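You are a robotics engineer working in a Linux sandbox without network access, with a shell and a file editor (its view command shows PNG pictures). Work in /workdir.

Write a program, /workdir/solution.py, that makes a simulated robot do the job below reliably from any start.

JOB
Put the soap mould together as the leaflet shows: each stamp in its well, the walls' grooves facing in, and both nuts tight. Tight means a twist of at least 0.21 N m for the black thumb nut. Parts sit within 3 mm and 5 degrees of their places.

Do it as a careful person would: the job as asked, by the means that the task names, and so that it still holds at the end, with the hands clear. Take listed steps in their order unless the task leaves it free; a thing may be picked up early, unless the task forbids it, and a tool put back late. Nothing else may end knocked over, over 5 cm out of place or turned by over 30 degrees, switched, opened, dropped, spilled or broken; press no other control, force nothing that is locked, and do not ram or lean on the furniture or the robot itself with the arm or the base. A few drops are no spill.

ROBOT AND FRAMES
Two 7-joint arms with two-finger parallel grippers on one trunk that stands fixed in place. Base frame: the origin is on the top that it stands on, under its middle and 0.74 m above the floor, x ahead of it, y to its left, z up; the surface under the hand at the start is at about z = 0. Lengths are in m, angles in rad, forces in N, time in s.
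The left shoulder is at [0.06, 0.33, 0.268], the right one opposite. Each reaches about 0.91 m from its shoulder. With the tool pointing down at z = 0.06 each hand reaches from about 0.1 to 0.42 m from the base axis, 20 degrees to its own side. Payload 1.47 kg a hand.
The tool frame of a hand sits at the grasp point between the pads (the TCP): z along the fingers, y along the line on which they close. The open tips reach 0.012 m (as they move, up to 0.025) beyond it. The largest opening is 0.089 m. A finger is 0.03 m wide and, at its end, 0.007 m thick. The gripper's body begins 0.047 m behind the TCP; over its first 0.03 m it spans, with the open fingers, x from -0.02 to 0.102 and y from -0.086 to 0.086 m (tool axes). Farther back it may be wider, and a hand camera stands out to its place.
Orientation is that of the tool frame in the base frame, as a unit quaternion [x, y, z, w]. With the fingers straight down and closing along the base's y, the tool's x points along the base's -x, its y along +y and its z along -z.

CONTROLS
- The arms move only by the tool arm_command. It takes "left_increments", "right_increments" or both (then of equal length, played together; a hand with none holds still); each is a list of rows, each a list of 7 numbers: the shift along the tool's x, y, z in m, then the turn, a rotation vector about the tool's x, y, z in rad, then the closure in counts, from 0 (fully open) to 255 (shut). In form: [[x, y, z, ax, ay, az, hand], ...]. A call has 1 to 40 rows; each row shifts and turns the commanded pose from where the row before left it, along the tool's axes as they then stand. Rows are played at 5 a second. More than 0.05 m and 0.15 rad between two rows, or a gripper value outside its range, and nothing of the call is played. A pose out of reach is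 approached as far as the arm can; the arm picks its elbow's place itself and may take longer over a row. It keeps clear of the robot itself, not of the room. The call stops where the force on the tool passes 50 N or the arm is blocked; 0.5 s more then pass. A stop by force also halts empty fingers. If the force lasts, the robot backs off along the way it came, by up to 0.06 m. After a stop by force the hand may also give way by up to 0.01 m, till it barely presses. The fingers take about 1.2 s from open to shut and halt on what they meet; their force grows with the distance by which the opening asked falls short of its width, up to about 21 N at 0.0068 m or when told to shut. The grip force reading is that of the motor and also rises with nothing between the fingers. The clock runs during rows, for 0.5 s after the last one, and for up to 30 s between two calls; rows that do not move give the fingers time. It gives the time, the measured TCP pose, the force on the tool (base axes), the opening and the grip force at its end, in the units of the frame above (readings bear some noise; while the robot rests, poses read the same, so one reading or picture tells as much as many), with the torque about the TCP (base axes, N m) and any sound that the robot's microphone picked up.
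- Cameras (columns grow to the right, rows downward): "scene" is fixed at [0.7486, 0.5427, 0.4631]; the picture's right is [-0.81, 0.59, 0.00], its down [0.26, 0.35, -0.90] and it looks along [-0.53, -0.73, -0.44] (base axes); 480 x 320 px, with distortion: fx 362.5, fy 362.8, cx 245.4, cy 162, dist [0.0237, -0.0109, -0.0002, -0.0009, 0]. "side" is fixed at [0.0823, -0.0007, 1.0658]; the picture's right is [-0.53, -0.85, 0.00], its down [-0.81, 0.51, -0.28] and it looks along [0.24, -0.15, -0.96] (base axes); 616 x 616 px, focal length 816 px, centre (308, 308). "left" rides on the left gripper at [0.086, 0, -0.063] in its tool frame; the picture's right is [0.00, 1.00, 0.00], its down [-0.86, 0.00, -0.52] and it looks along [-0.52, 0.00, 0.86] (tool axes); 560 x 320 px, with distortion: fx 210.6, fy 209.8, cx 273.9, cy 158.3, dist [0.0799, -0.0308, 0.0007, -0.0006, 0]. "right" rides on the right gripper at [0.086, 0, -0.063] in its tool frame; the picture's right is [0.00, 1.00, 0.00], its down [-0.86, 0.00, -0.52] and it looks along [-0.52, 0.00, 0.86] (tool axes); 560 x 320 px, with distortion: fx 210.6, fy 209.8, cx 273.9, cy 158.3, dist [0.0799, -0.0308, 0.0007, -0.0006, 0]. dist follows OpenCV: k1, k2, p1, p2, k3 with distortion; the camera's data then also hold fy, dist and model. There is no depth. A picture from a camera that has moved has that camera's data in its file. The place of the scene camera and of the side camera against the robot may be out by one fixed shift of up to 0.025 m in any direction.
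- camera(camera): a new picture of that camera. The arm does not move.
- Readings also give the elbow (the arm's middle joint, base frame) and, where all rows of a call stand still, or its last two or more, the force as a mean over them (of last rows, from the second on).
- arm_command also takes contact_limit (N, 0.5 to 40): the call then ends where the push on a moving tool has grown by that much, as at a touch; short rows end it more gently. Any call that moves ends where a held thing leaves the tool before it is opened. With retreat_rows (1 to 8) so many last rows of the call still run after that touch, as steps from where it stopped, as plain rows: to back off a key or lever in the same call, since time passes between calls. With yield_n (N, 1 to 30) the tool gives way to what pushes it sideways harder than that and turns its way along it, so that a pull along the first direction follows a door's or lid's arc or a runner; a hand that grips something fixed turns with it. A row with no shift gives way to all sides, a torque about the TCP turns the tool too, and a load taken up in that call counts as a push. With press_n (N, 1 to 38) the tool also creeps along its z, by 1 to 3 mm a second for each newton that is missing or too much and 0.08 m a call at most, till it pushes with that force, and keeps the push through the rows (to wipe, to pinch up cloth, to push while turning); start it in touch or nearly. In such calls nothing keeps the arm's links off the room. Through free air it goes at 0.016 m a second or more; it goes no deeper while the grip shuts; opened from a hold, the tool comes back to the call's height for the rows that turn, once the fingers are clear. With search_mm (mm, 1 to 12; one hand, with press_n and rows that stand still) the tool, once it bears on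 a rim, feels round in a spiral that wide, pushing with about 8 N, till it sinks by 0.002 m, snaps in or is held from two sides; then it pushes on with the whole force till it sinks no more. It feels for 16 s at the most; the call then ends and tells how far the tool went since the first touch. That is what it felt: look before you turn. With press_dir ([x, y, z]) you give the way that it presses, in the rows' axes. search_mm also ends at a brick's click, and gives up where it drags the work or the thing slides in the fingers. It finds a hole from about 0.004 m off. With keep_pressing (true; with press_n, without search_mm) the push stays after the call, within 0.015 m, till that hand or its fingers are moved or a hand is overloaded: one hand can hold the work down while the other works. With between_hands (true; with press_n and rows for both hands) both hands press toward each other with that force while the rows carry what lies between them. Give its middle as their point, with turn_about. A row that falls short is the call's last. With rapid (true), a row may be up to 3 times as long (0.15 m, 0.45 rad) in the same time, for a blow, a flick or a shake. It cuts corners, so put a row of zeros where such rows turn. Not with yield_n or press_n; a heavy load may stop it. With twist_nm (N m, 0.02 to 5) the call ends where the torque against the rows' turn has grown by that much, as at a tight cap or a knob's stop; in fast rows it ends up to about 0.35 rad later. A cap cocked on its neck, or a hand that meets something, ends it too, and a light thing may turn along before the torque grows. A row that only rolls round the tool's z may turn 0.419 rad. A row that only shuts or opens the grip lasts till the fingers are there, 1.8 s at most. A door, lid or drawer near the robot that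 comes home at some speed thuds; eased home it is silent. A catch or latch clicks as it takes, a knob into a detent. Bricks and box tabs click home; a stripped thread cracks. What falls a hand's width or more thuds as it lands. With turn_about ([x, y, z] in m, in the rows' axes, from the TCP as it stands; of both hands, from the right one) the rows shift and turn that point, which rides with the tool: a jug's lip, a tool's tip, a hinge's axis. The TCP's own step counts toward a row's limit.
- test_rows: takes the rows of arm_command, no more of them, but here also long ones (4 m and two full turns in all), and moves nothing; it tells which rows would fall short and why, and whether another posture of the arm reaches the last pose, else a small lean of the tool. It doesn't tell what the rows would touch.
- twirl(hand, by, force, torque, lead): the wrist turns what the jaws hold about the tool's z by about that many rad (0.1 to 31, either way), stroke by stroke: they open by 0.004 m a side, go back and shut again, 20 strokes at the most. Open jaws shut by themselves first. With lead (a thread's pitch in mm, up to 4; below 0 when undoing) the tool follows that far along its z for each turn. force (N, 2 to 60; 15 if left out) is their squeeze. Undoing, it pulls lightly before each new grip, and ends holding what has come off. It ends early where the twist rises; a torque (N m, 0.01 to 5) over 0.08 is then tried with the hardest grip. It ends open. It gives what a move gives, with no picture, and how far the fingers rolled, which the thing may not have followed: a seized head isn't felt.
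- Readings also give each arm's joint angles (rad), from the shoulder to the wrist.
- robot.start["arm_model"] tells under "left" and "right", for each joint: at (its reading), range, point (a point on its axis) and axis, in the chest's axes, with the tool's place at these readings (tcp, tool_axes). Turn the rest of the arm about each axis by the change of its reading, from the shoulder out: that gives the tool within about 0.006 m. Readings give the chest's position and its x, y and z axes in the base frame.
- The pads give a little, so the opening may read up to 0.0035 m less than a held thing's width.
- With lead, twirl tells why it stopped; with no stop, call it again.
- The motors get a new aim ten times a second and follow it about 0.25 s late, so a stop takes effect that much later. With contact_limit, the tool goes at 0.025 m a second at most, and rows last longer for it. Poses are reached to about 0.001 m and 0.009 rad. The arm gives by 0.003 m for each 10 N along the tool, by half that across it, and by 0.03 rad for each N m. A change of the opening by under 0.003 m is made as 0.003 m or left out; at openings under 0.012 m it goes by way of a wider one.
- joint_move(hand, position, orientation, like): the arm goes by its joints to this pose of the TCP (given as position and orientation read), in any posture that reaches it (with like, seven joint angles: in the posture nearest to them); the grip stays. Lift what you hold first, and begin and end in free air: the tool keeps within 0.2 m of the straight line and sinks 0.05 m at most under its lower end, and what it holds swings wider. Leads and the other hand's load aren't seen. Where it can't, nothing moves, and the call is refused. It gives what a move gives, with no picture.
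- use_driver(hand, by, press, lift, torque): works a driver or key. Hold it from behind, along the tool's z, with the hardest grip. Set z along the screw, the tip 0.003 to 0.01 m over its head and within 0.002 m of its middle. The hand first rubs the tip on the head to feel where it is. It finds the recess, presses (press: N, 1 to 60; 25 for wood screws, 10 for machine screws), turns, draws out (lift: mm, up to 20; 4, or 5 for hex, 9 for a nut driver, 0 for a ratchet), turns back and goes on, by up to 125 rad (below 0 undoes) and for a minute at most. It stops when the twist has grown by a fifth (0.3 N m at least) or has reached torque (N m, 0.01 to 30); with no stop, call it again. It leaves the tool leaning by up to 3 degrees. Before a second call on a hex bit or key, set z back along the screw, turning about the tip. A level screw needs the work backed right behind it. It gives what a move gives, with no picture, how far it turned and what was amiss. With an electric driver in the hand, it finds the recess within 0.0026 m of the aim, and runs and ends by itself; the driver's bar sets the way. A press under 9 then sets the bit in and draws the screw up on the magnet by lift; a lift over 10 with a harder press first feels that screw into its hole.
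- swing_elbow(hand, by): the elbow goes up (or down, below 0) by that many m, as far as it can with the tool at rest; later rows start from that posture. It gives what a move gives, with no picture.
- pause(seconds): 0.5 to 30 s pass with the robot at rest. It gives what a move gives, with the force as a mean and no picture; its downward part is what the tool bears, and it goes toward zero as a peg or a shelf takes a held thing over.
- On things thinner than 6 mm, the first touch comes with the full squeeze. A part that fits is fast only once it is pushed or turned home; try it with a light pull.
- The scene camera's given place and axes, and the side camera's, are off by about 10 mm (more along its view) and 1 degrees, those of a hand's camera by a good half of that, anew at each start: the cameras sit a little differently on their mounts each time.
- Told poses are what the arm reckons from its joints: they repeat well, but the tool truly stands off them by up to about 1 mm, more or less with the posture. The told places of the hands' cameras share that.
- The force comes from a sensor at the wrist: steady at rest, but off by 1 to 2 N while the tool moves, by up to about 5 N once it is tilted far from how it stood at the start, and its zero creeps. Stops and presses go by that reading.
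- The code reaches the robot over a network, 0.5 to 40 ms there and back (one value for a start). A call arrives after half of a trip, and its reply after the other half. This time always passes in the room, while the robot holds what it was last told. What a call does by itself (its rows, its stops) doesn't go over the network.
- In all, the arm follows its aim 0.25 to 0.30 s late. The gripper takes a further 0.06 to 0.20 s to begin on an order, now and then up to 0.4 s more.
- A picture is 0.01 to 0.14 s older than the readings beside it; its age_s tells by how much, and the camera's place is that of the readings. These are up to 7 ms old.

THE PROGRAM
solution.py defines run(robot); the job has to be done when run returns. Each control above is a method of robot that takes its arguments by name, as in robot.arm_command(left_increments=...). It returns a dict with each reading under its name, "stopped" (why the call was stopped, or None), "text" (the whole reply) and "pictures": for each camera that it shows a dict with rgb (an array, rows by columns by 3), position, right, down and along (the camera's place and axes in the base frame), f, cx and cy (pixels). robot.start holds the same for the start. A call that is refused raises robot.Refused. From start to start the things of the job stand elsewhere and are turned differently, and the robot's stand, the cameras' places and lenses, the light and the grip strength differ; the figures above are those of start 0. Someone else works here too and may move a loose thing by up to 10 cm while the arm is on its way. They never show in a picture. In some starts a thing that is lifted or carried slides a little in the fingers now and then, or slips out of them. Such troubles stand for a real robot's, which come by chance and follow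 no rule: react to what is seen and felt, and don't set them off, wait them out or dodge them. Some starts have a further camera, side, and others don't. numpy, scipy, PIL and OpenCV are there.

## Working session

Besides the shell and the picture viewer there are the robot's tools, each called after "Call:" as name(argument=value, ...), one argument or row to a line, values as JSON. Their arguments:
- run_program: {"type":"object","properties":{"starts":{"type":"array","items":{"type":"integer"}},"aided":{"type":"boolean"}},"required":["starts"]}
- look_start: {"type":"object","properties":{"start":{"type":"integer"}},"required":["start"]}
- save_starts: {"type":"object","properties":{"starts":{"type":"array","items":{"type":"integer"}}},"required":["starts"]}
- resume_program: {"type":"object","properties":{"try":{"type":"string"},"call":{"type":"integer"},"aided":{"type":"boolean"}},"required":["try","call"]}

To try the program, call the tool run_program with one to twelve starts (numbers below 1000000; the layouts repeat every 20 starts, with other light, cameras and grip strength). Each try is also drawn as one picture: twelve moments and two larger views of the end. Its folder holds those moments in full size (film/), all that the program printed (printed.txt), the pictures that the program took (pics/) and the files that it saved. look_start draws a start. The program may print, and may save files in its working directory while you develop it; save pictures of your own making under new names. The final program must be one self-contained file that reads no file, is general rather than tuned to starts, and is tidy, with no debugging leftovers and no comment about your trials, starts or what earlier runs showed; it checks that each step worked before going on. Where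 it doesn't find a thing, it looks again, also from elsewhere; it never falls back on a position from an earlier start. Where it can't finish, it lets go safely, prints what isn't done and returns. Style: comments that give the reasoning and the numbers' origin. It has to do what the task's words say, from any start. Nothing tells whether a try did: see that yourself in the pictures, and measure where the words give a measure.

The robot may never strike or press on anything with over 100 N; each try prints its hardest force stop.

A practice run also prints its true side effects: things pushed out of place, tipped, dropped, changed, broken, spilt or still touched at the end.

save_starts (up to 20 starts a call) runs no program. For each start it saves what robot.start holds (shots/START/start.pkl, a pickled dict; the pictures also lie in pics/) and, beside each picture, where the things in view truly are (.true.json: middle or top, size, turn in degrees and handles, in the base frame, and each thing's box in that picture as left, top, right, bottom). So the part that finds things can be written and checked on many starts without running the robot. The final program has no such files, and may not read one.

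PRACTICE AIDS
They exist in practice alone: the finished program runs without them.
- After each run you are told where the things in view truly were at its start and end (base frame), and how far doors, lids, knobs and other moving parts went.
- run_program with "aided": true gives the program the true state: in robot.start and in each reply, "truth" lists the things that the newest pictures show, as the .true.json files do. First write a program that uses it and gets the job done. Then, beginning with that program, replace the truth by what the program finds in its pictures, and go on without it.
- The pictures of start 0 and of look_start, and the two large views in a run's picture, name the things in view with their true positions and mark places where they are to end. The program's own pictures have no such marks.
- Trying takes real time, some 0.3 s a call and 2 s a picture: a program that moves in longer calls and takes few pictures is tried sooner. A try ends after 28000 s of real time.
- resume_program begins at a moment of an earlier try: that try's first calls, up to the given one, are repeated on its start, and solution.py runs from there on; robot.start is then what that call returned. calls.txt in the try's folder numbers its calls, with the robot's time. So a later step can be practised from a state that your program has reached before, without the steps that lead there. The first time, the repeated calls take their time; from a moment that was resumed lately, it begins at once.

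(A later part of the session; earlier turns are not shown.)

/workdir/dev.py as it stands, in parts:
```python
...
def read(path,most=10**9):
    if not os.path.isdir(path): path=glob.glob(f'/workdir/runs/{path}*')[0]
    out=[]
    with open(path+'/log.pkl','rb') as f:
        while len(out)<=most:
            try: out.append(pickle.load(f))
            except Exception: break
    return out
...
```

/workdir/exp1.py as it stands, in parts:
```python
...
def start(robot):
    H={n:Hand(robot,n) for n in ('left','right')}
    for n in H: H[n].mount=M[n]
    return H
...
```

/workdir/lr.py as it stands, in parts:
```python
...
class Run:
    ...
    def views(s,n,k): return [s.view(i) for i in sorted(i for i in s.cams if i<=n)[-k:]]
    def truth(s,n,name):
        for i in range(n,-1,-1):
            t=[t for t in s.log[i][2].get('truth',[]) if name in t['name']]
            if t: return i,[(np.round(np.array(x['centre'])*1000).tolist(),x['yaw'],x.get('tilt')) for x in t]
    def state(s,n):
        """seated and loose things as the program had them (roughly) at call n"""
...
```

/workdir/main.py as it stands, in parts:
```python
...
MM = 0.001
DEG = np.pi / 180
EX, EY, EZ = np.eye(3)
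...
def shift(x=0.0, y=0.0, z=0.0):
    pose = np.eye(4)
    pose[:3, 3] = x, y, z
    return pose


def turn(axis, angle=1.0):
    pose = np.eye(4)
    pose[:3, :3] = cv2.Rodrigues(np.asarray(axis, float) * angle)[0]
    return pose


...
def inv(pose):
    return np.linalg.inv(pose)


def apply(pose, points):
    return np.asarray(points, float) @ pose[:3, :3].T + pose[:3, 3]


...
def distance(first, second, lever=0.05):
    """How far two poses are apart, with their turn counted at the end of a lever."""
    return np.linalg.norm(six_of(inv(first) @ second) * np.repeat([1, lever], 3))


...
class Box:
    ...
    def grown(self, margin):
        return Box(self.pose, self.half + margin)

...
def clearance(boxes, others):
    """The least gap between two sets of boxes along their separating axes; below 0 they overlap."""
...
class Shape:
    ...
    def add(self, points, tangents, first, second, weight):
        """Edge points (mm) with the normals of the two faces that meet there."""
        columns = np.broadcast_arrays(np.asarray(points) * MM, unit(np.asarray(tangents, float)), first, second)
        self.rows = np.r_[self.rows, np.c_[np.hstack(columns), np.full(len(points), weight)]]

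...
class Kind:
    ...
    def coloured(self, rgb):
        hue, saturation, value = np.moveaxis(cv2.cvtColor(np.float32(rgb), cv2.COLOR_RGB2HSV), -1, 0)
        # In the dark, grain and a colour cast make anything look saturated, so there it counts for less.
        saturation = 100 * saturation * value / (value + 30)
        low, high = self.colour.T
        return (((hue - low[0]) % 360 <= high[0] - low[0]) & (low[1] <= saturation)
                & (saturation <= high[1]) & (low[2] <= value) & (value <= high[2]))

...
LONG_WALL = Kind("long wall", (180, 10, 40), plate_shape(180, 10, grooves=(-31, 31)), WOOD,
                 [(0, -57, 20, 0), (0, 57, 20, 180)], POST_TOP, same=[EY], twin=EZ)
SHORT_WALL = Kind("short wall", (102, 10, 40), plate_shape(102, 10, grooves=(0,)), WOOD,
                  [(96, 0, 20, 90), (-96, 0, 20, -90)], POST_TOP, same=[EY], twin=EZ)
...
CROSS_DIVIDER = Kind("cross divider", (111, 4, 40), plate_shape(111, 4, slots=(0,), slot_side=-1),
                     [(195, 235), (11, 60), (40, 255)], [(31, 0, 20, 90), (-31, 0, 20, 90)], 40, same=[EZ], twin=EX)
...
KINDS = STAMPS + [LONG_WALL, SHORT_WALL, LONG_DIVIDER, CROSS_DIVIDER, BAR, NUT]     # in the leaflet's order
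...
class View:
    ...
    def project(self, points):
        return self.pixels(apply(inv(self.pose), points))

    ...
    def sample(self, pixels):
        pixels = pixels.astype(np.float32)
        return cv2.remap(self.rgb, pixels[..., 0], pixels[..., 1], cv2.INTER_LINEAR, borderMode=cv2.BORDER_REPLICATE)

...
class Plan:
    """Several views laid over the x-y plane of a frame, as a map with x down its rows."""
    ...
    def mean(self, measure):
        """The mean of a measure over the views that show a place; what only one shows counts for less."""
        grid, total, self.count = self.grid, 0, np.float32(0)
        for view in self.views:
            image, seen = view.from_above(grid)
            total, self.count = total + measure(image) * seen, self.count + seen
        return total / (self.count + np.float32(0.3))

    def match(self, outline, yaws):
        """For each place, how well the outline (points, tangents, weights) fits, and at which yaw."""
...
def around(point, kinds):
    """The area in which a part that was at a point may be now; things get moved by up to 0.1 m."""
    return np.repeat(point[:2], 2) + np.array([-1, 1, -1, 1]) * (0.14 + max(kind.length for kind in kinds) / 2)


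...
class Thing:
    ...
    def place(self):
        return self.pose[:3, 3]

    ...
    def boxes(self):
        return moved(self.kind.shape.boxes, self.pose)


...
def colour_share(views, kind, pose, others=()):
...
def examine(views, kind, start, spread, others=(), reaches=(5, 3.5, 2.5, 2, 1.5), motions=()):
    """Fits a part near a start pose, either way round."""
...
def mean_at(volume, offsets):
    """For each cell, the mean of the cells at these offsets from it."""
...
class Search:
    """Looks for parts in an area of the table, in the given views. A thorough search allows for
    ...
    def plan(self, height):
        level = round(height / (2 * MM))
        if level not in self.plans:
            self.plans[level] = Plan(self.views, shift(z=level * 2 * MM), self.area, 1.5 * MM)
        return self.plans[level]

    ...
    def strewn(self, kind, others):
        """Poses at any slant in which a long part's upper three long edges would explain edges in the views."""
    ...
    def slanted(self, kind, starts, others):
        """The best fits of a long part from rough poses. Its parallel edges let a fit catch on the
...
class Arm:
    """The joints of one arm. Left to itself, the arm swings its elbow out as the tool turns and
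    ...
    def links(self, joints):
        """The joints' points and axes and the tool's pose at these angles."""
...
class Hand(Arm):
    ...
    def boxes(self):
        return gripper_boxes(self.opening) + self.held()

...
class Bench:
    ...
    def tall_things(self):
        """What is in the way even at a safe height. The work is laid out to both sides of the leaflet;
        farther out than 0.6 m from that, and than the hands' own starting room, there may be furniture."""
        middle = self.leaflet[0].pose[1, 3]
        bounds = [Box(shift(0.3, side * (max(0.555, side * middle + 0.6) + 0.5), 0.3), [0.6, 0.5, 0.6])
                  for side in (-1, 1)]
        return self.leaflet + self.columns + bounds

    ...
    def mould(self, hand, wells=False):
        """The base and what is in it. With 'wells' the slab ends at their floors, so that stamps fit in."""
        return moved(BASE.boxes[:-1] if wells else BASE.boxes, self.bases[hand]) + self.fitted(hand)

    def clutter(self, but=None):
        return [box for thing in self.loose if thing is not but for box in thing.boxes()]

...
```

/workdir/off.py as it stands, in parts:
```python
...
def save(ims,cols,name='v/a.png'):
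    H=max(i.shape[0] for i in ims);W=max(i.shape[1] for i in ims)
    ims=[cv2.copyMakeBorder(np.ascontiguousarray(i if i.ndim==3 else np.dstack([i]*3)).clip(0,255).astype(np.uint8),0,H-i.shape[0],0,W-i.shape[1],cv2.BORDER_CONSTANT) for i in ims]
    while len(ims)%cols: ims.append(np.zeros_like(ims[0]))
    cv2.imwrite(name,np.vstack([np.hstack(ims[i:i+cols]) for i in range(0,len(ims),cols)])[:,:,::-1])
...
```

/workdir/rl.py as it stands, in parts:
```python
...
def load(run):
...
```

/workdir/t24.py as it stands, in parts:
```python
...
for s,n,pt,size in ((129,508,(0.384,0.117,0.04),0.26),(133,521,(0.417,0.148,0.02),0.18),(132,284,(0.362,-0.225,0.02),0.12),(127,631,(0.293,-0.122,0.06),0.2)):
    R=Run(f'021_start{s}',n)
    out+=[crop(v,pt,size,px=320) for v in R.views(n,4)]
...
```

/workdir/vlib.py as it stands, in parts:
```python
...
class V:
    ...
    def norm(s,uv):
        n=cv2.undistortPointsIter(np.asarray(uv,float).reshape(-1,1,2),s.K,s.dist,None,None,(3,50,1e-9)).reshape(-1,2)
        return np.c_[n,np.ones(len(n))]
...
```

View /workdir/v/a.png

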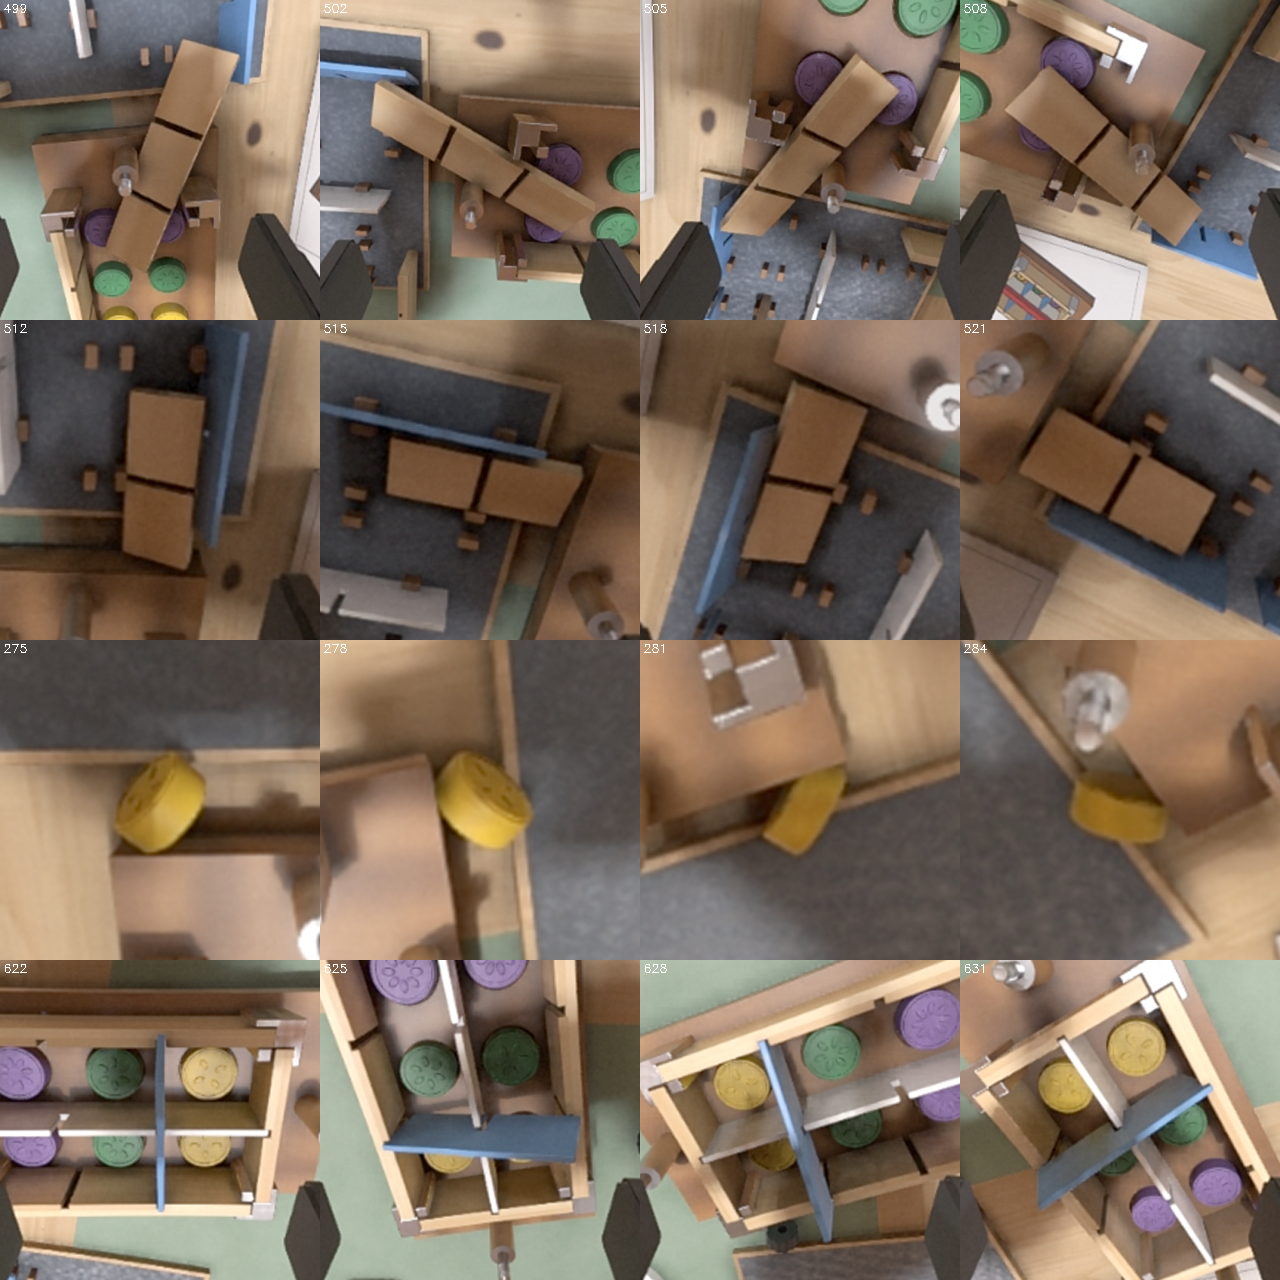

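```bash
cd /workdir && export OMP_NUM_THREADS=1 OPENBLAS_NUM_THREADS=1 && awk '$1>=584 && $1<=660' runs/021_start127/dev.txt | cut -c1-200; cat syn.py | head -60; grep -h "may not go\|has no way" runs/02*/dev.txt | sed 's/^[0-9]* //' | cut -c1-100 | sort | uniq -c | sort -rn | head -30
```

```text
584 MISHAP the cross divider slipped out of the fingers <390.0 132.6 145.2|r0.2 p-0.0 y-89.8>
597 found cross divider 1 <442.4 128.2 27.1|r3.4 p-0.4 y90.1> 0.72
603   refresh cross divider <438.0 126.1 28.0|r3.8 p-0.6 y89.9> 0.42 389.50
603 found cross divider 1 <407.6 136.5 17.0|r109.6 p0.0 y89.0> 0.73
603   measure cross divider <440.0 128.2 27.5|r10.3 p-0.2 y90.0> 0.71 -> <440.0 128.2 27.5|r10.3 p-0.2 y90.0> 0.71
603 direct cross divider left <27.0 0.0 27.0|r180.0 p-0.0 y0.0> 0.0220 0.61 [0.50 0.31 0.00 2.17 0.11 0.83 -1.15] 1.00
608   last look [-0.2 0.0 0.1]m 0.66 58.08
608   measure cross divider <440.0 128.3 27.6|r10.3 p0.0 y90.0> 0.70 -> <440.0 128.3 27.6|r10.3 p0.0 y90.0> 0.70
610   last look [-0.2 0.3 0.3]m 0.47 70.35
610   measure cross divider <440.0 128.5 27.6|r10.3 p0.2 y90.0> 0.68 -> <440.0 128.5 27.6|r10.3 p0.2 y90.0> 0.68
613   shut 0.0040 [-0.58 0.29 0.10] [-0.07 -0.10 0.04]
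615 INJECT 0.0040 1
618 MISHAP the cross divider slipped out of the fingers <293.0 -119.8 145.6|r0.1 p-0.1 y-78.3>
631 found cross divider 1
643 found cross divider 1
651   measure cross divider <407.5 136.5 16.9|r110.6 p-0.1 y89.2> 0.86 -> <407.5 136.5 16.9|r110.6 p-0.1 y89.2> 0.86
651 MISHAP there is no way to take the cross divider where it lies 
657   measure cross divider <407.6 136.5 17.4|r112.4 p0.3 y89.3> 0.83 -> <407.6 136.5 17.4|r112.4 p0.3 y89.3> 0.83
657 MISHAP there is no way to take the cross divider where it lies 
# paints a plate into real pictures of the mould and looks for it
from sv import *
import sys
rng=np.random.default_rng(int(sys.argv[1]))
def paint(v,kind,pose,rgb):
    im=cv2.resize(v.raw,None,fx=3,fy=3); b=kind.shape.boxes[0].moved(pose); eye=v.pose[:3,3]
    for ax in range(3):
        for sg in (-1,1):
            n=b.pose[:3,ax]*sg; o=[k for k in range(3) if k!=ax]; c=np.zeros((4,3)); c[:,ax]=sg; c[:,o[0]]=[-1,1,1,-1]; c[:,o[1]]=[-1,-1,1,1]
            w=apply(b.pose,c*b.half)
            if n@(eye-w.mean(0))>0:
                w=np.concatenate([w[i]+(w[(i+1)%4]-w[i])*np.linspace(0,1,10)[:,None] for i in range(4)])
                cv2.fillPoly(im,[np.int32((v.project(w)+0.5)*3)],[float(x) for x in np.array(rgb)*(0.55+0.45*max(0,n@unit(np.array([.3,.3,1]))))])
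    v.raw=cv2.GaussianBlur(cv2.resize(im,None,fx=1/3,fy=1/3,interpolation=cv2.INTER_AREA),(0,0),0.5); v.rgb=cv2.GaussianBlur(np.float32(v.raw),(0,0),0.6)
ims=[]
for s in rng.choice(STARTS,6):
    V,B,L=survey(f'020_start{s}'); V=[v for v in V[-10:] if v.hand.name=='left'][:4]; base=B['left']
    kind,rgb=[(LONG_WALL,(215,175,125)),(SHORT_WALL,(215,175,125)),(LONG_DIVIDER,(220,215,210)),(CROSS_DIVIDER,(90,115,160))][rng.integers(4)]
    others=moved(BASE.boxes[:-1],base)
    while 1:
        p=base@shift(*rng.uniform(-1,1,2)*[.1,.1],rng.uniform(0,.05))@turn(EZ,rng.uniform(0,6.3))@turn(EY,rng.uniform(-.4,.4))@turn(EX,rng.uniform(0,3.2))
        if 0<clearance(moved(kind.shape.boxes,p),moved(BASE.boxes,base))<0.002 and lowest(moved(kind.shape.boxes,p))>0: break
    for v in V: paint(v,kind,p,rgb)
    half=0.14+kind.length/2; S=Search(V,np.repeat(base[:2,3],2)+[-half,half,-half,half],True); t=time.time()
    st=S.strewn(kind,others); t1=time.time()-t
    err=lambda q:min(distance(p@turn(a,k),q) for a,k in ((EX,0),(EX,np.pi),(EY,np.pi),(EZ,np.pi)))*1000
    f=sorted(S.slanted(kind,st,others),key=lambda t:-t.quality)
    print(s,kind.name,dev.fmt(p),'rank',np.argmin([err(q) for q in st]),round(min(err(q) for q in st),1),[(round(x.quality,2),round(err(x.pose),1)) for x in f],round(t1),round(time.time()-t),flush=True)
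    ims.append(draw(V[1],[(kind.shape,f[0].pose)],1))
save(ims,3,f'v/s{sys.argv[1]}.png')
      4 no view the right hand may not go to [ 0.24 -0.26  0.16]: it found no way there; nothing moved
      4 no view the left hand may not go to [0.24 0.26 0.16]: it found no way there; nothing moved
      4 MISHAP the left hand may not go to [ 0.19 -0.24  0.15]: it found no way there; nothing moved 
      3 no view the right hand may not go to [ 0.26 -0.27  0.14]: it found no way there; nothing moved
      2 no view the right hand may not go to [ 0.23 -0.23  0.14]: it found no way there; nothing moved
      2 no view the right hand may not go to [ 0.18 -0.16  0.14]: it found no way there; nothing moved
      2 no view the right hand may not go to [ 0.14 -0.16  0.14]: it found no way there; nothing moved
      2 no view the left hand may not go to [0.23 0.25 0.15]: it found no way there; nothing moved
      2 no view the left hand has no way to [-0.11  0.17  0.15]
      2 no view the left hand has no way to [-0.08  0.15  0.17]
      2 no view the left hand has no way to [-0.07  0.13  0.17]
      1 no view the right hand may not go to [ 0.26 -0.32  0.14]: it found no way there; nothing moved
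      1 no view the right hand may not go to [ 0.26 -0.3   0.14]: it found no way there; nothing moved
      1 no view the right hand may not go to [ 0.24 -0.21  0.14]: it found no way there; nothing moved
      1 no view the right hand may not go to [ 0.2  -0.23  0.14]: it found no way there; nothing moved
      1 no view the right hand may not go to [ 0.17 -0.21  0.14]: it found no way there; nothing moved
      1 no view the right hand has no way to [ 0.1  -0.    0.14]
      1 no view the left hand may not go to [0.25 0.3  0.16]: it found no way there; nothing moved
      1 no view the left hand may not go to [-0.09  0.13  0.16]: it found no way there; nothing moved
      1 no view the left hand may not go to [ 0.21 -0.19  0.19]: it found no way there; nothing moved
      1 no view the left hand may not go to [ 0.19 -0.17  0.19]: it found no way there; nothing moved
      1 no view the left hand may not go to [ 0.15 -0.08  0.19]: it found no way there; nothing moved
      1 no view the left hand has no way to [0.41 0.37 0.18]
      1 no view the left hand has no way to [0.4  0.4  0.18]
      1 no view the left hand has no way to [0.38 0.38 0.19]
      1 no view the left hand has no way to [0.36 0.4  0.18]
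      1 no view the left hand has no way to [0.36 0.36 0.18]
      1 no view the left hand has no way to [0.26 0.35 0.18]
      1 no view the left hand has no way to [0.23 0.36 0.18]
      1 no view the left hand has no way to [-0.44  0.03  0.15]
```

```bash
cd /workdir && export OMP_NUM_THREADS=1 OPENBLAS_NUM_THREADS=1 && cat > t25.py <<'EOF'
from lr import *
R=Run('021_start129',508); J=R.state(490); V=R.views(508,4); h=V[0].hand
print(R.truth(508,'long wall'), [(t.kind.name,t.place.round(3)) for t in J.loose], len(J.seated))
J.loose=[t for t in J.loose if not (t.kind is LONG_WALL)]
others=J.mould(h,wells=True)+J.clutter()
S=Search(V,around(np.array([.358,.118,0]),[LONG_WALL]),True)
t=time.time(); st=S.strewn(LONG_WALL,others); print(time.time()-t)
c=np.array([.384,.117,.048])
for i,p in enumerate(st):
    if np.linalg.norm(p[:3,3]-c)<0.04 or i<5:
        th=examine(V,LONG_WALL,p,[8 * MM, 4 * MM, 4 * MM, 10 * DEG, 3 * DEG, 3 * DEG],others,(5,3.5,2.5,1.5))
        print(i,dev.fmt(p),dev.fmt(th.pose),round(th.quality,2))
for th in S.slanted(LONG_WALL,st,others): print(dev.fmt(th.pose),round(th.quality,2),round(clearance(th.boxes(),others)*1000,1),round(th.underside*1000))
print(time.time()-t)
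EOF
python t25.py
```

```text
(508, [([298.0, -10.0, 53.0], -90.0, 0), ([384.0, 117.0, 48.0], 65.0, 63)]) [('cross divider', array([0.44, 0.36, 0.03])), ('cross divider', array([0.44, 0.23, 0.03])), ('long wall', array([0.28, 0.29, 0.03])), ('thumb nut', array([ 0.23, -0.17,  0.01])), ('clamp bar', array([ 0.35, -0.35,  0.02])), ('short wall', array([0.39, 0.36, 0.03])), ('short wall', array([0.21, 0.18, 0.03])), ('long divider', array([0.33, 0.29, 0.03]))] 7
29.251772165298462
0 <302.0 -10.0 56.0|r165.0 p-0.0 y91.7> <301.2 -8.7 52.8|r-172.4 p0.1 y-90.0> 0.0
1 <296.0 -7.0 56.0|r15.0 p-0.0 y91.7> <295.5 -10.4 52.3|r-9.1 p0.0 y-90.1> 0.0
2 <503.0 98.0 24.0|r165.0 p4.0 y88.8> <506.6 97.8 21.6|r162.3 p6.5 y86.4> 0.03
3 <455.0 245.0 36.0|r150.0 p-0.0 y88.8> <455.8 247.5 35.1|r-152.4 p0.7 y-90.0> 0.28
4 <464.0 263.0 20.0|r135.0 p-0.0 y91.7> <461.7 262.0 21.0|r-139.5 p-0.4 y-87.3> 0.0
<500.1 232.9 -1.0|r-99.1 p-3.4 y-93.4> 0.44 36.5 -14
<496.6 188.0 -0.3|r-88.6 p-0.2 y-90.4> 0.45 36.3 -6
<499.9 185.9 -7.5|r-65.9 p0.3 y-89.7> 0.49 39.1 -21
<457.8 247.5 37.4|r-145.7 p0.4 y-89.8> 0.4 3.6 17
<292.9 -10.2 60.4|r-26.8 p-0.4 y-90.0> 0.56 -11.0 40
54.08582425117493
```

```bash
cd /workdir && export OMP_NUM_THREADS=1 OPENBLAS_NUM_THREADS=1 && cat > t26.py <<'EOF'
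# builds a small library of real fallen-plate cases (views + known surroundings + true pose)
from lr import *
cases=[]
def light(V):
    for v in V: v.raw=None
    return V
for s,n,st,kind,slip,c,yaw in ((129,508,490,LONG_WALL,(.358,.118),(384,117,48),65),(133,521,500,SHORT_WALL,(.382,.158),(417,148,20),90),
                        (127,597,578,CROSS_DIVIDER,(.390,.1326),(408,136,18),89),(127,631,612,CROSS_DIVIDER,(.293,-.12),(293,-122,75),None),
                        (135,532,512,SHORT_WALL,(.249,.047),None,None),(135,599,580,SHORT_WALL,(.437,.099),None,None),(135,633,614,SHORT_WALL,(.422,-.023),None,None)):
    R=Run(f'021_start{s}',n); J=R.state(st); V=R.views(n,4); h=V[0].hand
    tr=R.truth(n,kind.name); 
    t=min(tr[1],key=lambda t:np.linalg.norm(np.array(t[0][:2])/1000-slip) if c is None else np.linalg.norm(np.subtract(t[0],c)))
    c=np.array(t[0])/1000
    now={tuple(x[0]) for x in tr[1]}
    J.loose=[x for x in J.loose if x.kind is not kind or tuple(np.round(x.place*1000)) in now and np.linalg.norm(x.place-c)>0.01]
    others=J.mould(h,wells=True)+J.clutter()+J.bin+[b.grown(-0.01) for b in J.tall_things()]
    best=max((examine(V,kind,shift(*c)@turn(EZ,t[1]*DEG)@turn(EY,p*DEG)@turn(EX,r*DEG),[3*MM]*3+[5*DEG]*3,others) for p in range(-24,25,8) for r in range(0,180,15)
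              if abs(np.degrees(np.arccos(abs(np.cos(p*DEG)*np.cos(r*DEG))))-min(t[2] or 0,180-(t[2] or 0)))<12),key=lambda x:x.quality)
    print(s,n,t,dev.fmt(best.pose),round(best.quality,2),'clear',round(clearance(best.boxes(),others)*1000,1),[v.call for v in V],flush=True)
    for v in V: v.hand.robot=None; v.hand.reply=None
    cases.append((s,n,kind.name,slip,best.pose,light(V),others,J.boards)); del R
pickle.dump(cases,open('/tmp/fallen.pkl','wb'))
EOF
python t26.py
```

```text
129 508 ([384.0, 117.0, 48.0], 65.0, 63) <384.8 117.1 47.8|r61.5 p6.8 y65.1> 0.8 clear -4.8 [499, 502, 505, 508]
133 521 ([417.0, 148.0, 20.0], 90.0, 65) <417.4 148.2 20.3|r64.7 p-0.1 y90.0> 0.87 clear -2.6 [512, 515, 518, 521]
127 597 ([408.0, 136.0, 18.0], -91.0, 113) <407.7 136.4 17.6|r-110.8 p0.1 y-90.9> 0.71 clear 372.8 [588, 591, 594, 597]
127 631 ([293.0, -122.0, 75.0], -79.0, 19) <292.6 -121.7 74.3|r0.0 p-19.2 y-78.2> 0.79 clear -20.0 [622, 625, 628, 631]
135 532 ([139.0, -167.0, 5.0], -108.0, 90) <138.5 -166.4 4.1|r-89.9 p-0.4 y72.1> 0.71 clear 67.6 [523, 526, 529, 532]
135 599 ([438.0, 114.0, 20.0], 72.0, 0) <437.4 114.4 19.6|r0.7 p0.0 y72.1> 0.77 clear 10.2 [590, 593, 596, 599]
135 633 ([441.0, -10.0, 53.0], 38.0, 27) <440.4 -9.6 52.1|r-153.7 p0.1 y-141.6> 0.8 clear -0.4 [624, 627, 630, 633]
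```

```bash
cd /workdir && export OMP_NUM_THREADS=1 OPENBLAS_NUM_THREADS=1 && cat > t27.py <<'EOF'
from lr import *
K={k.name:k for k in KINDS}
def strewn(self, kind, others, ends=0.0, col=0.0, margin=2):
        cell = np.array([4, 3, 3]) * MM
        if not hasattr(self,'pl'): self.pl = [Plan(self.views, shift(z=z), self.area, cell[1]) for z in np.arange(0, 0.115, cell[0])]; self.col=np.array([p.mean(kind.coloured) for p in self.pl],np.float32)
        plans=self.pl
        stack = np.array([plan.edges for plan in plans], np.complex64)
        if col: stack*= np.minimum(1,col*np.array([cv2.dilate(c,np.ones((3,3),np.uint8)) for c in self.col]))
        cells = np.moveaxis(np.indices(stack.shape), 0, -1) * cell + [0, self.area[0], self.area[2]]
        places = np.float32(cells[..., [1, 2, 0]])
        for box in others:
            stack[(abs(apply(inv(box.pose), places)) < box.half + margin * MM).all(-1)] = 0
        axis = np.linspace(-0.42, 0.42, 13)[:, None] * kind.length * EX
        beyond = np.array([s*(kind.length/2+d*MM) for s in (-1,1) for d in (10,20,30)])[:,None]*EX
        section = np.array([(0, a, b) for a in (-0.5, 0.5) for b in (-0.5, 0.5)]) * kind.size
        starts = []
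        for yaw in np.arange(0, np.pi, 9 * MM / kind.length):
            along = (-stack * np.complex64(np.exp(-2j * yaw))).real
            for slope in np.arange(-36, 37, 4) * DEG:
                attitudes = [turn(EZ, yaw) @ turn(EY, slope) @ turn(EX, roll) for roll in np.arange(0, 180, 15) * DEG]
                lines = mean_at(along, apply(attitudes[0], axis)[:, [2, 0, 1]] / cell)
                if lines.max()<0.3: continue
                if ends: lines -= ends*np.maximum(0,mean_at(along, apply(attitudes[0], beyond)[:, [2, 0, 1]] / cell))
                for attitude in attitudes:
                    corners = apply(attitude, section)
                    score = mean_at(lines, corners[corners[:, 2].argsort()[1:]][:, [2, 0, 1]] / cell)
                    best = np.unravel_index(score.argmax(), score.shape)
                    starts.append((score[best], shift(*places[best]) @ attitude))
        kept = []; sc=[]
        for s, pose in sorted(starts, key=lambda start: -start[0]):
            if len(kept) < 200 and all(distance(pose, other, 0.04) > 0.014 for other in kept):
                kept.append(pose); sc.append(s)
        return kept,sc
C=pickle.load(open('/tmp/fallen.pkl','rb'))
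for s,n,name,slip,p,V,others,boards in C[int(sys.argv[1])::2]:
    kind=K[name]; S=Search(V,around(np.array(slip),[kind]),True)
    err=lambda q:min(distance(p@turn(a,k),q) for a,k in ((EX,0),(EX,np.pi),(EY,np.pi),(EZ,np.pi)))*1000
    out=[]
    for kw in (dict(),dict(ends=1),dict(ends=1,col=2),dict(ends=0.6,col=2,margin=4)):
        t=time.time(); st,sc=strewn(S,kind,others,**kw); e=np.array([err(q) for q in st]); i=np.argmax(e<14) if (e<14).any() else -1
        out.append((int(i),round(e[i]),round(float(sc[i]),2),round(float(sc[0]),2),round(time.time()-t)))
    print(s,n,name,out,flush=True)
EOF
python t27.py 0 & python t27.py 1; wait
```

```text
133 521 short wall [(-1, 214, 0.6, 0.83, 15), (-1, 142, 0.55, 0.79, 15), (-1, 153, 0.5, 0.68, 14), (-1, 122, 0.51, 0.68, 15)]
127 631 cross divider [(86, 8, 0.65, 0.85, 16), (24, 8, 0.65, 0.76, 16), (0, 8, 0.63, 0.63, 10), (0, 8, 0.62, 0.62, 9)]
129 508 long wall [(166, 12, 0.6, 0.72, 29), (-1, 191, 0.56, 0.72, 32), (22, 13, 0.55, 0.66, 31), (22, 13, 0.55, 0.62, 27)]
135 599 short wall [(14, 7, 0.74, 0.81, 14), (4, 7, 0.74, 0.75, 17), (1, 4, 0.73, 0.75, 17), (1, 7, 0.73, 0.75, 18)]
127 597 cross divider [(29, 10, 0.76, 0.89, 16), (6, 9, 0.79, 0.86, 18), (8, 12, 0.73, 0.83, 16), (8, 12, 0.73, 0.83, 17)]
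135 532 short wall [(-1, 200, 0.63, 0.78, 16), (-1, 260, 0.56, 0.67, 16), (-1, 339, 0.51, 0.68, 16), (-1, 239, 0.5, 0.7, 17)]
135 633 short wall [(30, 5, 0.71, 0.8, 16), (4, 5, 0.68, 0.71, 16), (3, 5, 0.68, 0.71, 15), (3, 6, 0.68, 0.72, 13)]
```

```bash
cd /workdir && export OMP_NUM_THREADS=1 OPENBLAS_NUM_THREADS=1 && cat > t27.py <<'EOF'
from lr import *
from scipy import ndimage
K={k.name:k for k in KINDS}
def ef(image,c):
    image = np.sqrt(image + 10)
    gx, gy = cv2.Sobel(image, -1, 0, 1) / 8, cv2.Sobel(image, -1, 1, 0) / 8
    xx, yy, xy = (np.einsum("ijk,ijk->ij", a, b) for a, b in ((gx, gx), (gy, gy), (gx, gy)))
    return (xx - yy + 2j * xy) / (xx + yy + c ** 2)
def strewn(self, kind, others, ends=1.0, col=2, margin=2,c=0.2,cap=0):
        cell = np.array([4, 3, 3]) * MM
        if not hasattr(self,'pl'): self.pl = [Plan(self.views, shift(z=z), self.area, cell[1]) for z in np.arange(0, 0.115, cell[0])]; self.col=np.array([p.mean(kind.coloured) for p in self.pl],np.float32)
        plans=self.pl
        stack = np.array([plan.mean(lambda im:ef(im,c)) for plan in plans], np.complex64)
        if col: stack*= np.minimum(1,col*np.array([cv2.dilate(c,np.ones((3,3),np.uint8)) for c in self.col]))
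        cells = np.moveaxis(np.indices(stack.shape), 0, -1) * cell + [0, self.area[0], self.area[2]]
        places = np.float32(cells[..., [1, 2, 0]])
        for box in others:
            stack[(abs(apply(inv(box.pose), places)) < box.half + margin * MM).all(-1)] = 0
        axis = np.linspace(-0.42, 0.42, 13)[:, None] * kind.length * EX
        beyond = np.array([s*(kind.length/2+d*MM) for s in (-1,1) for d in (10,20,30)])[:,None]*EX
        section = np.array([(0, a, b) for a in (-0.5, 0.5) for b in (-0.5, 0.5)]) * kind.size
        best=np.zeros(stack.shape,np.float32); which=np.zeros(stack.shape,np.int32); A=[]
        for yaw in np.arange(0, np.pi, 9 * MM / kind.length):
            along = (-stack * np.complex64(np.exp(-2j * yaw))).real
            across={}
            for slope in np.arange(-36, 37, 4) * DEG:
                attitudes = [turn(EZ, yaw) @ turn(EY, slope) @ turn(EX, roll) for roll in np.arange(0, 180, 15) * DEG]
                lines = mean_at(along, apply(attitudes[0], axis)[:, [2, 0, 1]] / cell)
                if lines.max()<0.25: continue
                if ends: lines -= ends*np.maximum(0,mean_at(along, apply(attitudes[0], beyond)[:, [2, 0, 1]] / cell))
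                for attitude in attitudes:
                    corners = apply(attitude, section)
                    score = mean_at(lines, corners[corners[:, 2].argsort()[1:]][:, [2, 0, 1]] / cell)
                    if cap:
                        top=corners[corners[:,2].argsort()]; a,b=sorted([(top[3],top[2]),(top[3],top[1])],key=lambda ab:-np.linalg.norm((ab[0]-ab[1])))[0]
                        d=b-a; pts=np.array([a+t*d+s*kind.length/2*attitude[:3,0] for t in (.25,.5,.75) for s in (-1,1)])
                        w=cap*np.hypot(*d[:2])/0.04
                        score=(score+w*mean_at((-stack*np.complex64(np.exp(-2j*np.arctan2(d[1],d[0])))).real,pts[:,[2,0,1]]/cell))/(1+w)
                    which[score>best]=len(A); A.append(attitude); np.maximum(best,score,out=best)
        pk=np.argwhere((best==ndimage.maximum_filter(best,(3,5,5)))&(best>0.1)); pk=pk[np.argsort(-best[tuple(pk.T)])][:200]
        return [shift(*places[tuple(c)])@A[which[tuple(c)]] for c in pk],best[tuple(pk.T)]
C=pickle.load(open('/tmp/fallen.pkl','rb'))
for s,n,name,slip,p,V,others,boards in C[int(sys.argv[1])::2]:
    kind=K[name]; S=Search(V,around(np.array(slip),[kind]),True)
    err=lambda q:min(distance(p@turn(a,k),q) for a,k in ((EX,0),(EX,np.pi),(EY,np.pi),(EZ,np.pi)))*1000
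    out=[]
    for kw in (dict(),dict(c=0.45),dict(c=0.45,col=0),dict(c=0.3,cap=0.6,ends=0.7)):
        t=time.time(); st,sc=strewn(S,kind,others,**kw); e=np.array([err(q) for q in st]); i=np.argmax(e<16) if (e<16).any() else -1
        out.append((int(i),round(e[i]),round(float(sc[i]),2),round(float(sc[0]),2),round(time.time()-t)))
    print(s,n,name,out,round(colour_share(V,kind,p),2),flush=True)
EOF
python t27.py 0 & python t27.py 1; wait
```

```text
133 521 short wall [(48, 5, 0.55, 0.68, 16), (12, 5, 0.52, 0.66, 17), (34, 5, 0.52, 0.76, 14), (0, 5, 0.65, 0.65, 57)] 0.54
127 631 cross divider [(0, 8, 0.63, 0.63, 11), (0, 8, 0.58, 0.58, 10), (14, 3, 0.61, 0.71, 18), (0, 9, 0.51, 0.51, 30)] 1.0
129 508 long wall [(24, 13, 0.55, 0.66, 40), (12, 13, 0.52, 0.63, 39), (72, 13, 0.5, 0.67, 43), (0, 12, 0.58, 0.58, 147)] 0.98
135 599 short wall [(0, 15, 0.75, 0.75, 17), (0, 15, 0.63, 0.63, 16), (4, 15, 0.64, 0.67, 17), (0, 7, 0.68, 0.68, 56)] 1.0
127 597 cross divider [(5, 12, 0.73, 0.83, 17), (2, 12, 0.65, 0.76, 13), (4, 9, 0.74, 0.81, 18), (1, 8, 0.67, 0.79, 49)] 0.92
135 532 short wall [(-1, 384, 0.44, 0.68, 17), (-1, 226, 0.38, 0.64, 17), (-1, 340, 0.41, 0.62, 16), (-1, 318, 0.34, 0.56, 57)] 1.0
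135 633 short wall [(4, 5, 0.68, 0.71, 17), (0, 5, 0.65, 0.65, 17), (0, 5, 0.65, 0.65, 16), (0, 12, 0.61, 0.61, 56)] 1.0
```

```bash
cd /workdir && python - <<'EOF'
import glob,re,collections
Q=collections.defaultdict(list)
for d in sorted(glob.glob('runs/02[01]_*')):
    L=open(d+'/dev.txt').read().splitlines(); last=None; first=None
    for l in L:
        m=re.match(r'(\d+) +measure (\w+ \w+) .* (\S+)$',l)
        if m: last=(m.group(2),float(m.group(3)))
        if re.match(r'\d+ (direct|handover|spare) ',l): first=last
        m=re.match(r'\d+ +shut (\S+)',l)
        if m and float(m.group(1))>0.002 and first: Q[first[0].split()[-1] if 'stamp' in first[0] else first[0]].append((first[1],d[-9:].replace('_start',':'))); first=None
for k,v in Q.items(): print(k,len(v),sorted(v)[:6])
EOF
```

```text
stamp 122 [(0.53, ':108'), (0.55, ':103'), (0.59, ':108'), (0.59, ':121'), (0.6, ':121'), (0.6, ':121')]
long wall 41 [(0.71, ':127'), (0.76, ':107'), (0.77, ':106'), (0.77, ':111'), (0.77, ':135'), (0.78, ':102')]
short wall 30 [(0.56, ':107'), (0.65, ':135'), (0.7, ':135'), (0.71, ':116'), (0.72, ':127'), (0.76, ':127')]
long divider 10 [(0.58, ':116'), (0.59, ':114'), (0.75, ':127'), (0.77, ':107'), (0.78, ':135'), (0.79, ':106')]
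cross divider 20 [(0.65, ':107'), (0.65, ':135'), (0.69, ':111'), (0.7, ':106'), (0.7, ':127'), (0.71, ':107')]
clamp bar 9 [(0.74, ':105'), (0.74, ':114'), (0.75, ':135'), (0.76, ':106'), (0.78, ':104'), (0.78, ':111')]
thumb nut 16 [(0.52, ':107'), (0.58, ':116'), (0.61, ':105'), (0.62, ':111'), (0.63, ':114'), (0.63, ':118')]
```

```bash
cd /workdir && export OMP_NUM_THREADS=1 OPENBLAS_NUM_THREADS=1 && awk '$1>=683 && $1<=730' runs/021_start133/dev.txt | cut -c1-170; cat > t28.py <<'EOF'
from lr import *
K={k.name:k for k in KINDS}
C=pickle.load(open('/tmp/fallen.pkl','rb'))
for s,n,name,slip,p,V,others,boards in C:
    kind=K[name]
    for v in V:
        pts=apply(p,kind.core); pts=pts[pts[:,2]>=np.median(pts[:,2])-2*MM]; px=v.project(pts); c=v.sample(px[None])
        h,sa,va=np.moveaxis(cv2.cvtColor(np.float32(c),cv2.COLOR_RGB2HSV),-1,0); sa=100*sa*va/(va+30)
        print((s,n,name) if v is V[0] else '',np.round([np.median(h),np.median(sa),np.median(va)]),round(kind.coloured(c).mean(),2),end=' ')
    print()
EOF
python t28.py
```

```text
683 found short wall 1 <287.3 111.7 21.5|r-165.9 p-7.7 y-2.0> 0.57
690   refresh short wall <287.3 113.7 18.7|r168.1 p7.4 y177.3> 0.0000 152.81
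690 found short wall 1 <417.9 148.3 19.2|r68.8 p-0.1 y90.5> 0.84
696   refresh short wall <417.3 148.4 19.9|r65.1 p-0.4 y89.7> 0.28 190.97
696 found short wall 1 <415.9 150.5 7.8|r-91.5 p2.4 y-90.9> 0.59
696   measure short wall <416.0 150.5 7.8|r-93.8 p2.7 y-91.0> 0.63 -> <416.0 150.5 7.8|r-93.8 p2.7 y-91.0> 0.63
696 MISHAP there is no way to take the short wall where it lies 
702   measure short wall <415.9 150.3 8.0|r-95.5 p1.2 y-90.5> 0.60 -> <415.9 150.3 8.0|r-95.5 p1.2 y-90.5> 0.60
702 MISHAP there is no way to take the short wall where it lies 
714 found short wall 1 <417.3 148.3 20.7|r65.0 p-0.1 y89.8> 0.56
720   refresh short wall <417.3 148.3 20.5|r65.0 p-0.1 y89.8> 0.46 535.73
720   measure short wall <417.3 148.3 20.5|r65.0 p-0.1 y89.8> 0.46 -> <417.5 148.4 13.5|r90.0 p-0.0 y89.3> 0.45
720 handover short wall left <-41.0 21.8 -0.0|r90.0 p-0.0 y0.0> <14.0 0.0 27.0|r180.0 p-0.0 y0.0> <360.0 0.0 230.0|r45.0 p-0.0 y0.0>
725   last look [-0.5 0.0 -1.4]m 0.61 61.95
725   measure short wall <418.2 148.6 16.9|r-80.0 p0.2 y-90.0> 0.50 -> <417.4 148.4 13.5|r-90.0 p0.0 y-90.4> 0.47
725 MISHAP the short wall lies otherwise than it seemed 
(129, 508, 'long wall') [ 26.  44. 111.] 1.0  [ 28.  41. 110.] 0.92  [ 28.  40. 109.] 1.0  [ 26.  42. 102.] 1.0 
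(133, 521, 'short wall') [25. 42. 56.] 0.75  [22. 26. 14.] 0.17  [25. 40. 47.] 0.33  [24. 46. 84.] 0.92 
(127, 597, 'cross divider') [215.  24.  60.] 0.92  [216.  25.  66.] 0.92  [215.  23.  68.] 0.92  [216.  24.  59.] 0.92 
(127, 631, 'cross divider') [215.  37. 180.] 1.0  [214.  37. 182.] 1.0  [215.  27. 200.] 1.0  [214.  29. 119.] 1.0 
(135, 532, 'short wall') [ 35.  29. 179.] 1.0  [ 34.  33. 157.] 1.0  [114.  12. 138.] 0.0  [ 33.  34. 180.] 1.0 
(135, 599, 'short wall') [ 27.  43. 108.] 1.0  [ 27.  43. 107.] 1.0  [ 27.  43. 106.] 1.0  [ 28.  41. 122.] 1.0 
(135, 633, 'short wall') [ 31.  33. 250.] 1.0  [ 31.  33. 239.] 1.0  [ 33.  28. 254.] 1.0  [ 30.  34. 221.] 1.0 
```

```bash
cd /workdir && export OMP_NUM_THREADS=1 OPENBLAS_NUM_THREADS=1 && cat > t29.py <<'EOF'
from lr import *
C=pickle.load(open('/tmp/fallen.pkl','rb'))
for s,n,name,slip,p,V,others,boards in C:
    print(s,n,[np.percentile(v.rgb.max(-1),[50,90]).round().tolist() for v in V])
R=Run('021_start133',725)
print([(i,int(np.percentile(R.log[i][2]['pictures'][R.cams[i][0]]['rgb'].max(-1),50))) for i in R.cams if i>380])
V=R.views(696,2)+R.views(521,3)[:2]
save([v.raw for v in V],2)
EOF
python t29.py
```

```text
129 508 [[125.0, 233.0], [113.0, 196.0], [139.0, 221.0], [109.0, 208.0]]
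133 521 [[102.0, 169.0], [81.0, 149.0], [116.0, 176.0], [84.0, 170.0]]
127 597 [[115.0, 190.0], [102.0, 183.0], [150.0, 207.0], [107.0, 199.0]]
127 631 [[150.0, 227.0], [114.0, 213.0], [163.0, 219.0], [152.0, 229.0]]
135 532 [[111.0, 187.0], [104.0, 177.0], [101.0, 174.0], [100.0, 160.0]]
135 599 [[105.0, 203.0], [105.0, 192.0], [108.0, 190.0], [99.0, 194.0]]
135 633 [[153.0, 228.0], [118.0, 223.0], [163.0, 246.0], [140.0, 234.0]]
[(383, 91), (385, 97), (393, 135), (395, 99), (400, 128), (405, 111), (408, 144), (412, 93), (415, 93), (420, 79), (422, 68), (430, 83), (432, 85), (437, 85), (444, 84), (448, 84), (451, 102), (454, 85), (457, 111), (462, 79), (464, 79), (472, 102), (474, 88), (480, 85), (484, 79), (487, 99), (490, 85), (493, 107), (498, 94), (500, 85), (512, 102), (515, 81), (518, 116), (521, 84), (524, 91), (527, 87), (532, 71), (534, 70), (542, 81), (544, 82), (550, 74), (554, 87), (557, 113), (560, 89), (563, 116), (566, 86), (569, 114), (572, 103), (575, 82), (578, 102), (581, 75), (585, 101), (588, 143), (593, 133), (595, 94), (606, 115), (609, 148), (614, 123), (616, 104), (627, 135), (630, 115), (633, 139), (636, 122), (639, 117), (642, 141), (647, 139), (649, 135), (659, 113), (662, 141), (667, 148), (669, 135), (674, 142), (677, 107), (680, 154), (683, 126), (687, 90), (690, 107), (693, 97), (696, 106), (699, 83), (702, 106), (705, 103), (708, 94), (711, 104), (714, 79), (717, 90), (720, 108), (725, 84)]
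```

View /workdir/v/a.png

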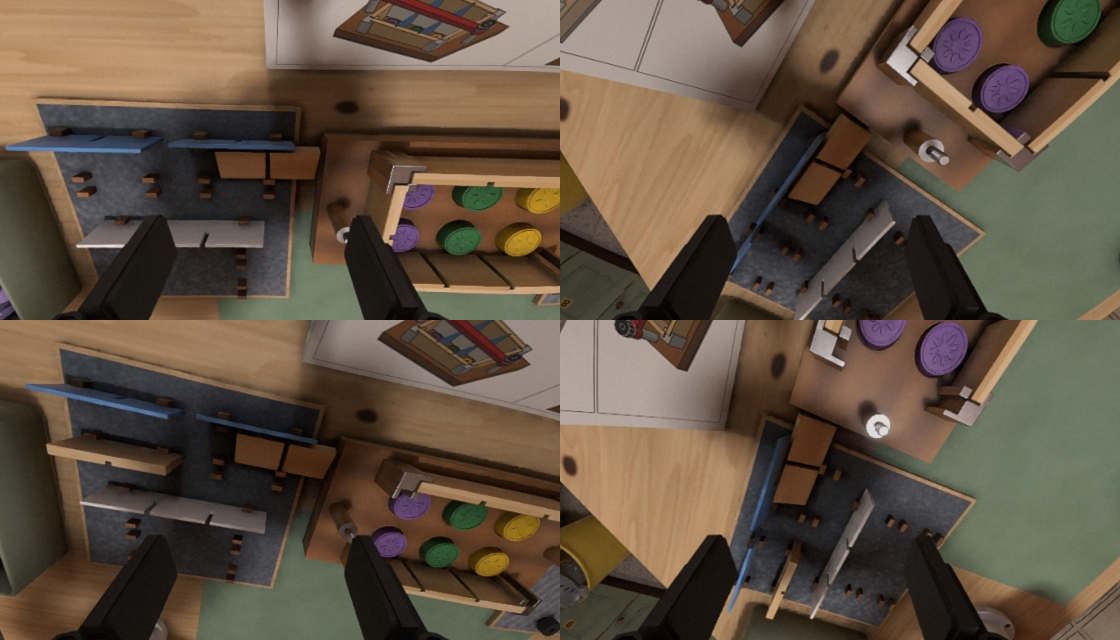

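```bash
cd /workdir && export OMP_NUM_THREADS=1 OPENBLAS_NUM_THREADS=1 && cat > t30.py <<'EOF'
from lr import *
import os
if not os.path.exists('/tmp/jm.pkl'):
    D=[]
    for d in sorted(glob.glob('runs/02[01]_*')):
        f=open(d+'/log.pkl','rb'); st=pickle.load(f)[2]; A={n:Arm(st,n) for n in ('left','right')}
        while 1:
            try: name,kw,r=pickle.load(f)
            except Exception: break
            if name=='joint_move':
                a=A[kw['hand']]; p,_,t=a.links(np.array(kw['like'])); D.append((d[-3:],kw['hand'],'refused' in r,np.array(kw['like']),p,t))
    pickle.dump(D,open('/tmp/jm.pkl','wb'))
D=pickle.load(open('/tmp/jm.pkl','rb')); print(len(D),sum(d[2] for d in D))
def feats(d):
    s=1 if d[1]=='left' else -1; p=d[4]*[1,s,1]; t=d[5]; tcp=t[:3,3]*[1,s,1]
    el,wr=p[3],p[5]; fore=el+np.linspace(0,1,20)[:,None]*(wr-el)
    cam=apply(t,[.086,0,-.063])*[1,s,1]; body=apply(t,[[0,0,-z] for z in (0.06,0.1,.15,.2,.25)])*[1,s,1]
    f=lambda P,c:np.linalg.norm(np.atleast_2d(P)[:,:2]-c,axis=1).min()
    return np.array([f(fore,(0,0)),f(body,(0,0)),f(cam,(0,0)),f(body,(.06,.33)),f(cam,(.06,.33)),f(body,(.06,-.33)),f(cam,(.06,-.33)),d[3][3],d[3][5],d[3][1],el[1]])
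F=np.array([feats(d) for d in D]); R=np.array([d[2] for d in D])
np.set_printoptions(suppress=True,precision=3,linewidth=170)
print('fore-pole body-pole cam-pole body-own cam-own body-other cam-other q4 q6 q2 elbow-y')
print('ok min',np.sort(F[~R],0)[[0,3,10]]); print('ok max',F[~R].max(0))
seen=set()
for d,f in zip(D,F):
    k=tuple(f.round(2)[:7])
    if d[2] and k not in seen: seen.add(k); print(d[0],d[1][0],f)
EOF
python t30.py
```

```text
3871 34
fore-pole body-pole cam-pole body-own cam-own body-other cam-other q4 q6 q2 elbow-y
ok min [[ 0.075  0.016  0.05   0.141  0.101  0.187  0.154  1.051  0.267 -1.806  0.16 ]
 [ 0.093  0.076  0.088  0.143  0.119  0.207  0.178  1.295  0.268 -1.541  0.161]
 [ 0.093  0.095  0.108  0.148  0.141  0.228  0.204  1.384  0.287 -1.453  0.166]]
ok max [0.404 0.65  0.716 0.638 0.709 0.94  1.011 3.12  2.387 0.89  0.4  ]
102 l [ 0.253  0.299  0.416  0.151  0.248  0.582  0.661  3.107  1.365 -1.586  0.287]
104 l [ 0.253  0.31   0.394  0.148  0.253  0.593  0.632  3.119  1.454 -1.61   0.273]
104 l [ 0.223  0.337  0.328  0.149  0.254  0.606  0.558  3.088  1.642 -1.649  0.186]
105 r [ 0.253  0.299  0.381  0.165  0.27   0.575  0.606  3.092  1.301 -1.437  0.304]
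107 r [ 0.248  0.336  0.432  0.172  0.277  0.608  0.665  3.089  1.234 -1.368  0.248]
107 r [ 0.247  0.337  0.432  0.172  0.277  0.609  0.665  3.085  1.238 -1.369  0.246]
110 r [ 0.23   0.361  0.463  0.165  0.271  0.637  0.708  3.091  1.304 -1.439  0.198]
110 l [ 0.214  0.354  0.454  0.15   0.255  0.636  0.705  3.081  1.504 -1.632  0.17 ]
111 r [ 0.242  0.275  0.243  0.162  0.243  0.555  0.485  3.056  1.602 -1.536  0.32 ]
111 r [ 0.223  0.317  0.284  0.141  0.237  0.592  0.524  3.092  1.79  -1.757  0.188]
114 l [0.151 0.287 0.373 0.543 0.621 0.207 0.227 1.798 1.07  0.273 0.206]
114 l [0.127 0.167 0.311 0.44  0.565 0.213 0.21  2.245 0.615 0.008 0.276]
116 l [ 0.016  0.129  0.24   0.386  0.49   0.265  0.231  2.285  1.911 -1.735  0.166]
118 r [ 0.217  0.374  0.479  0.162  0.267  0.652  0.731  3.097  1.332 -1.472  0.172]
129 l [0.22  0.305 0.367 0.583 0.61  0.16  0.234 1.621 1.178 0.745 0.18 ]
129 l [0.184 0.294 0.347 0.56  0.583 0.163 0.244 1.782 0.91  0.481 0.192]
129 l [0.221 0.305 0.256 0.583 0.565 0.16  0.107 1.616 1.182 0.748 0.18 ]
129 l [0.184 0.294 0.271 0.56  0.581 0.163 0.094 1.782 0.91  0.481 0.192]
129 l [ 0.154  0.136  0.121  0.257  0.338  0.451  0.409  2.732  1.158 -0.613  0.388]
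133 r [ 0.251  0.294  0.376  0.177  0.282  0.565  0.593  3.077  1.194 -1.319  0.318]
135 r [ 0.241  0.222  0.163  0.148  0.253  0.509  0.426  3.11   1.605 -1.635  0.392]
135 r [ 0.242  0.248  0.197  0.173  0.268  0.516  0.434  3.057  1.434 -1.399  0.341]
135 l [0.122 0.196 0.244 0.466 0.544 0.221 0.136 2.183 0.865 0.091 0.253]
```

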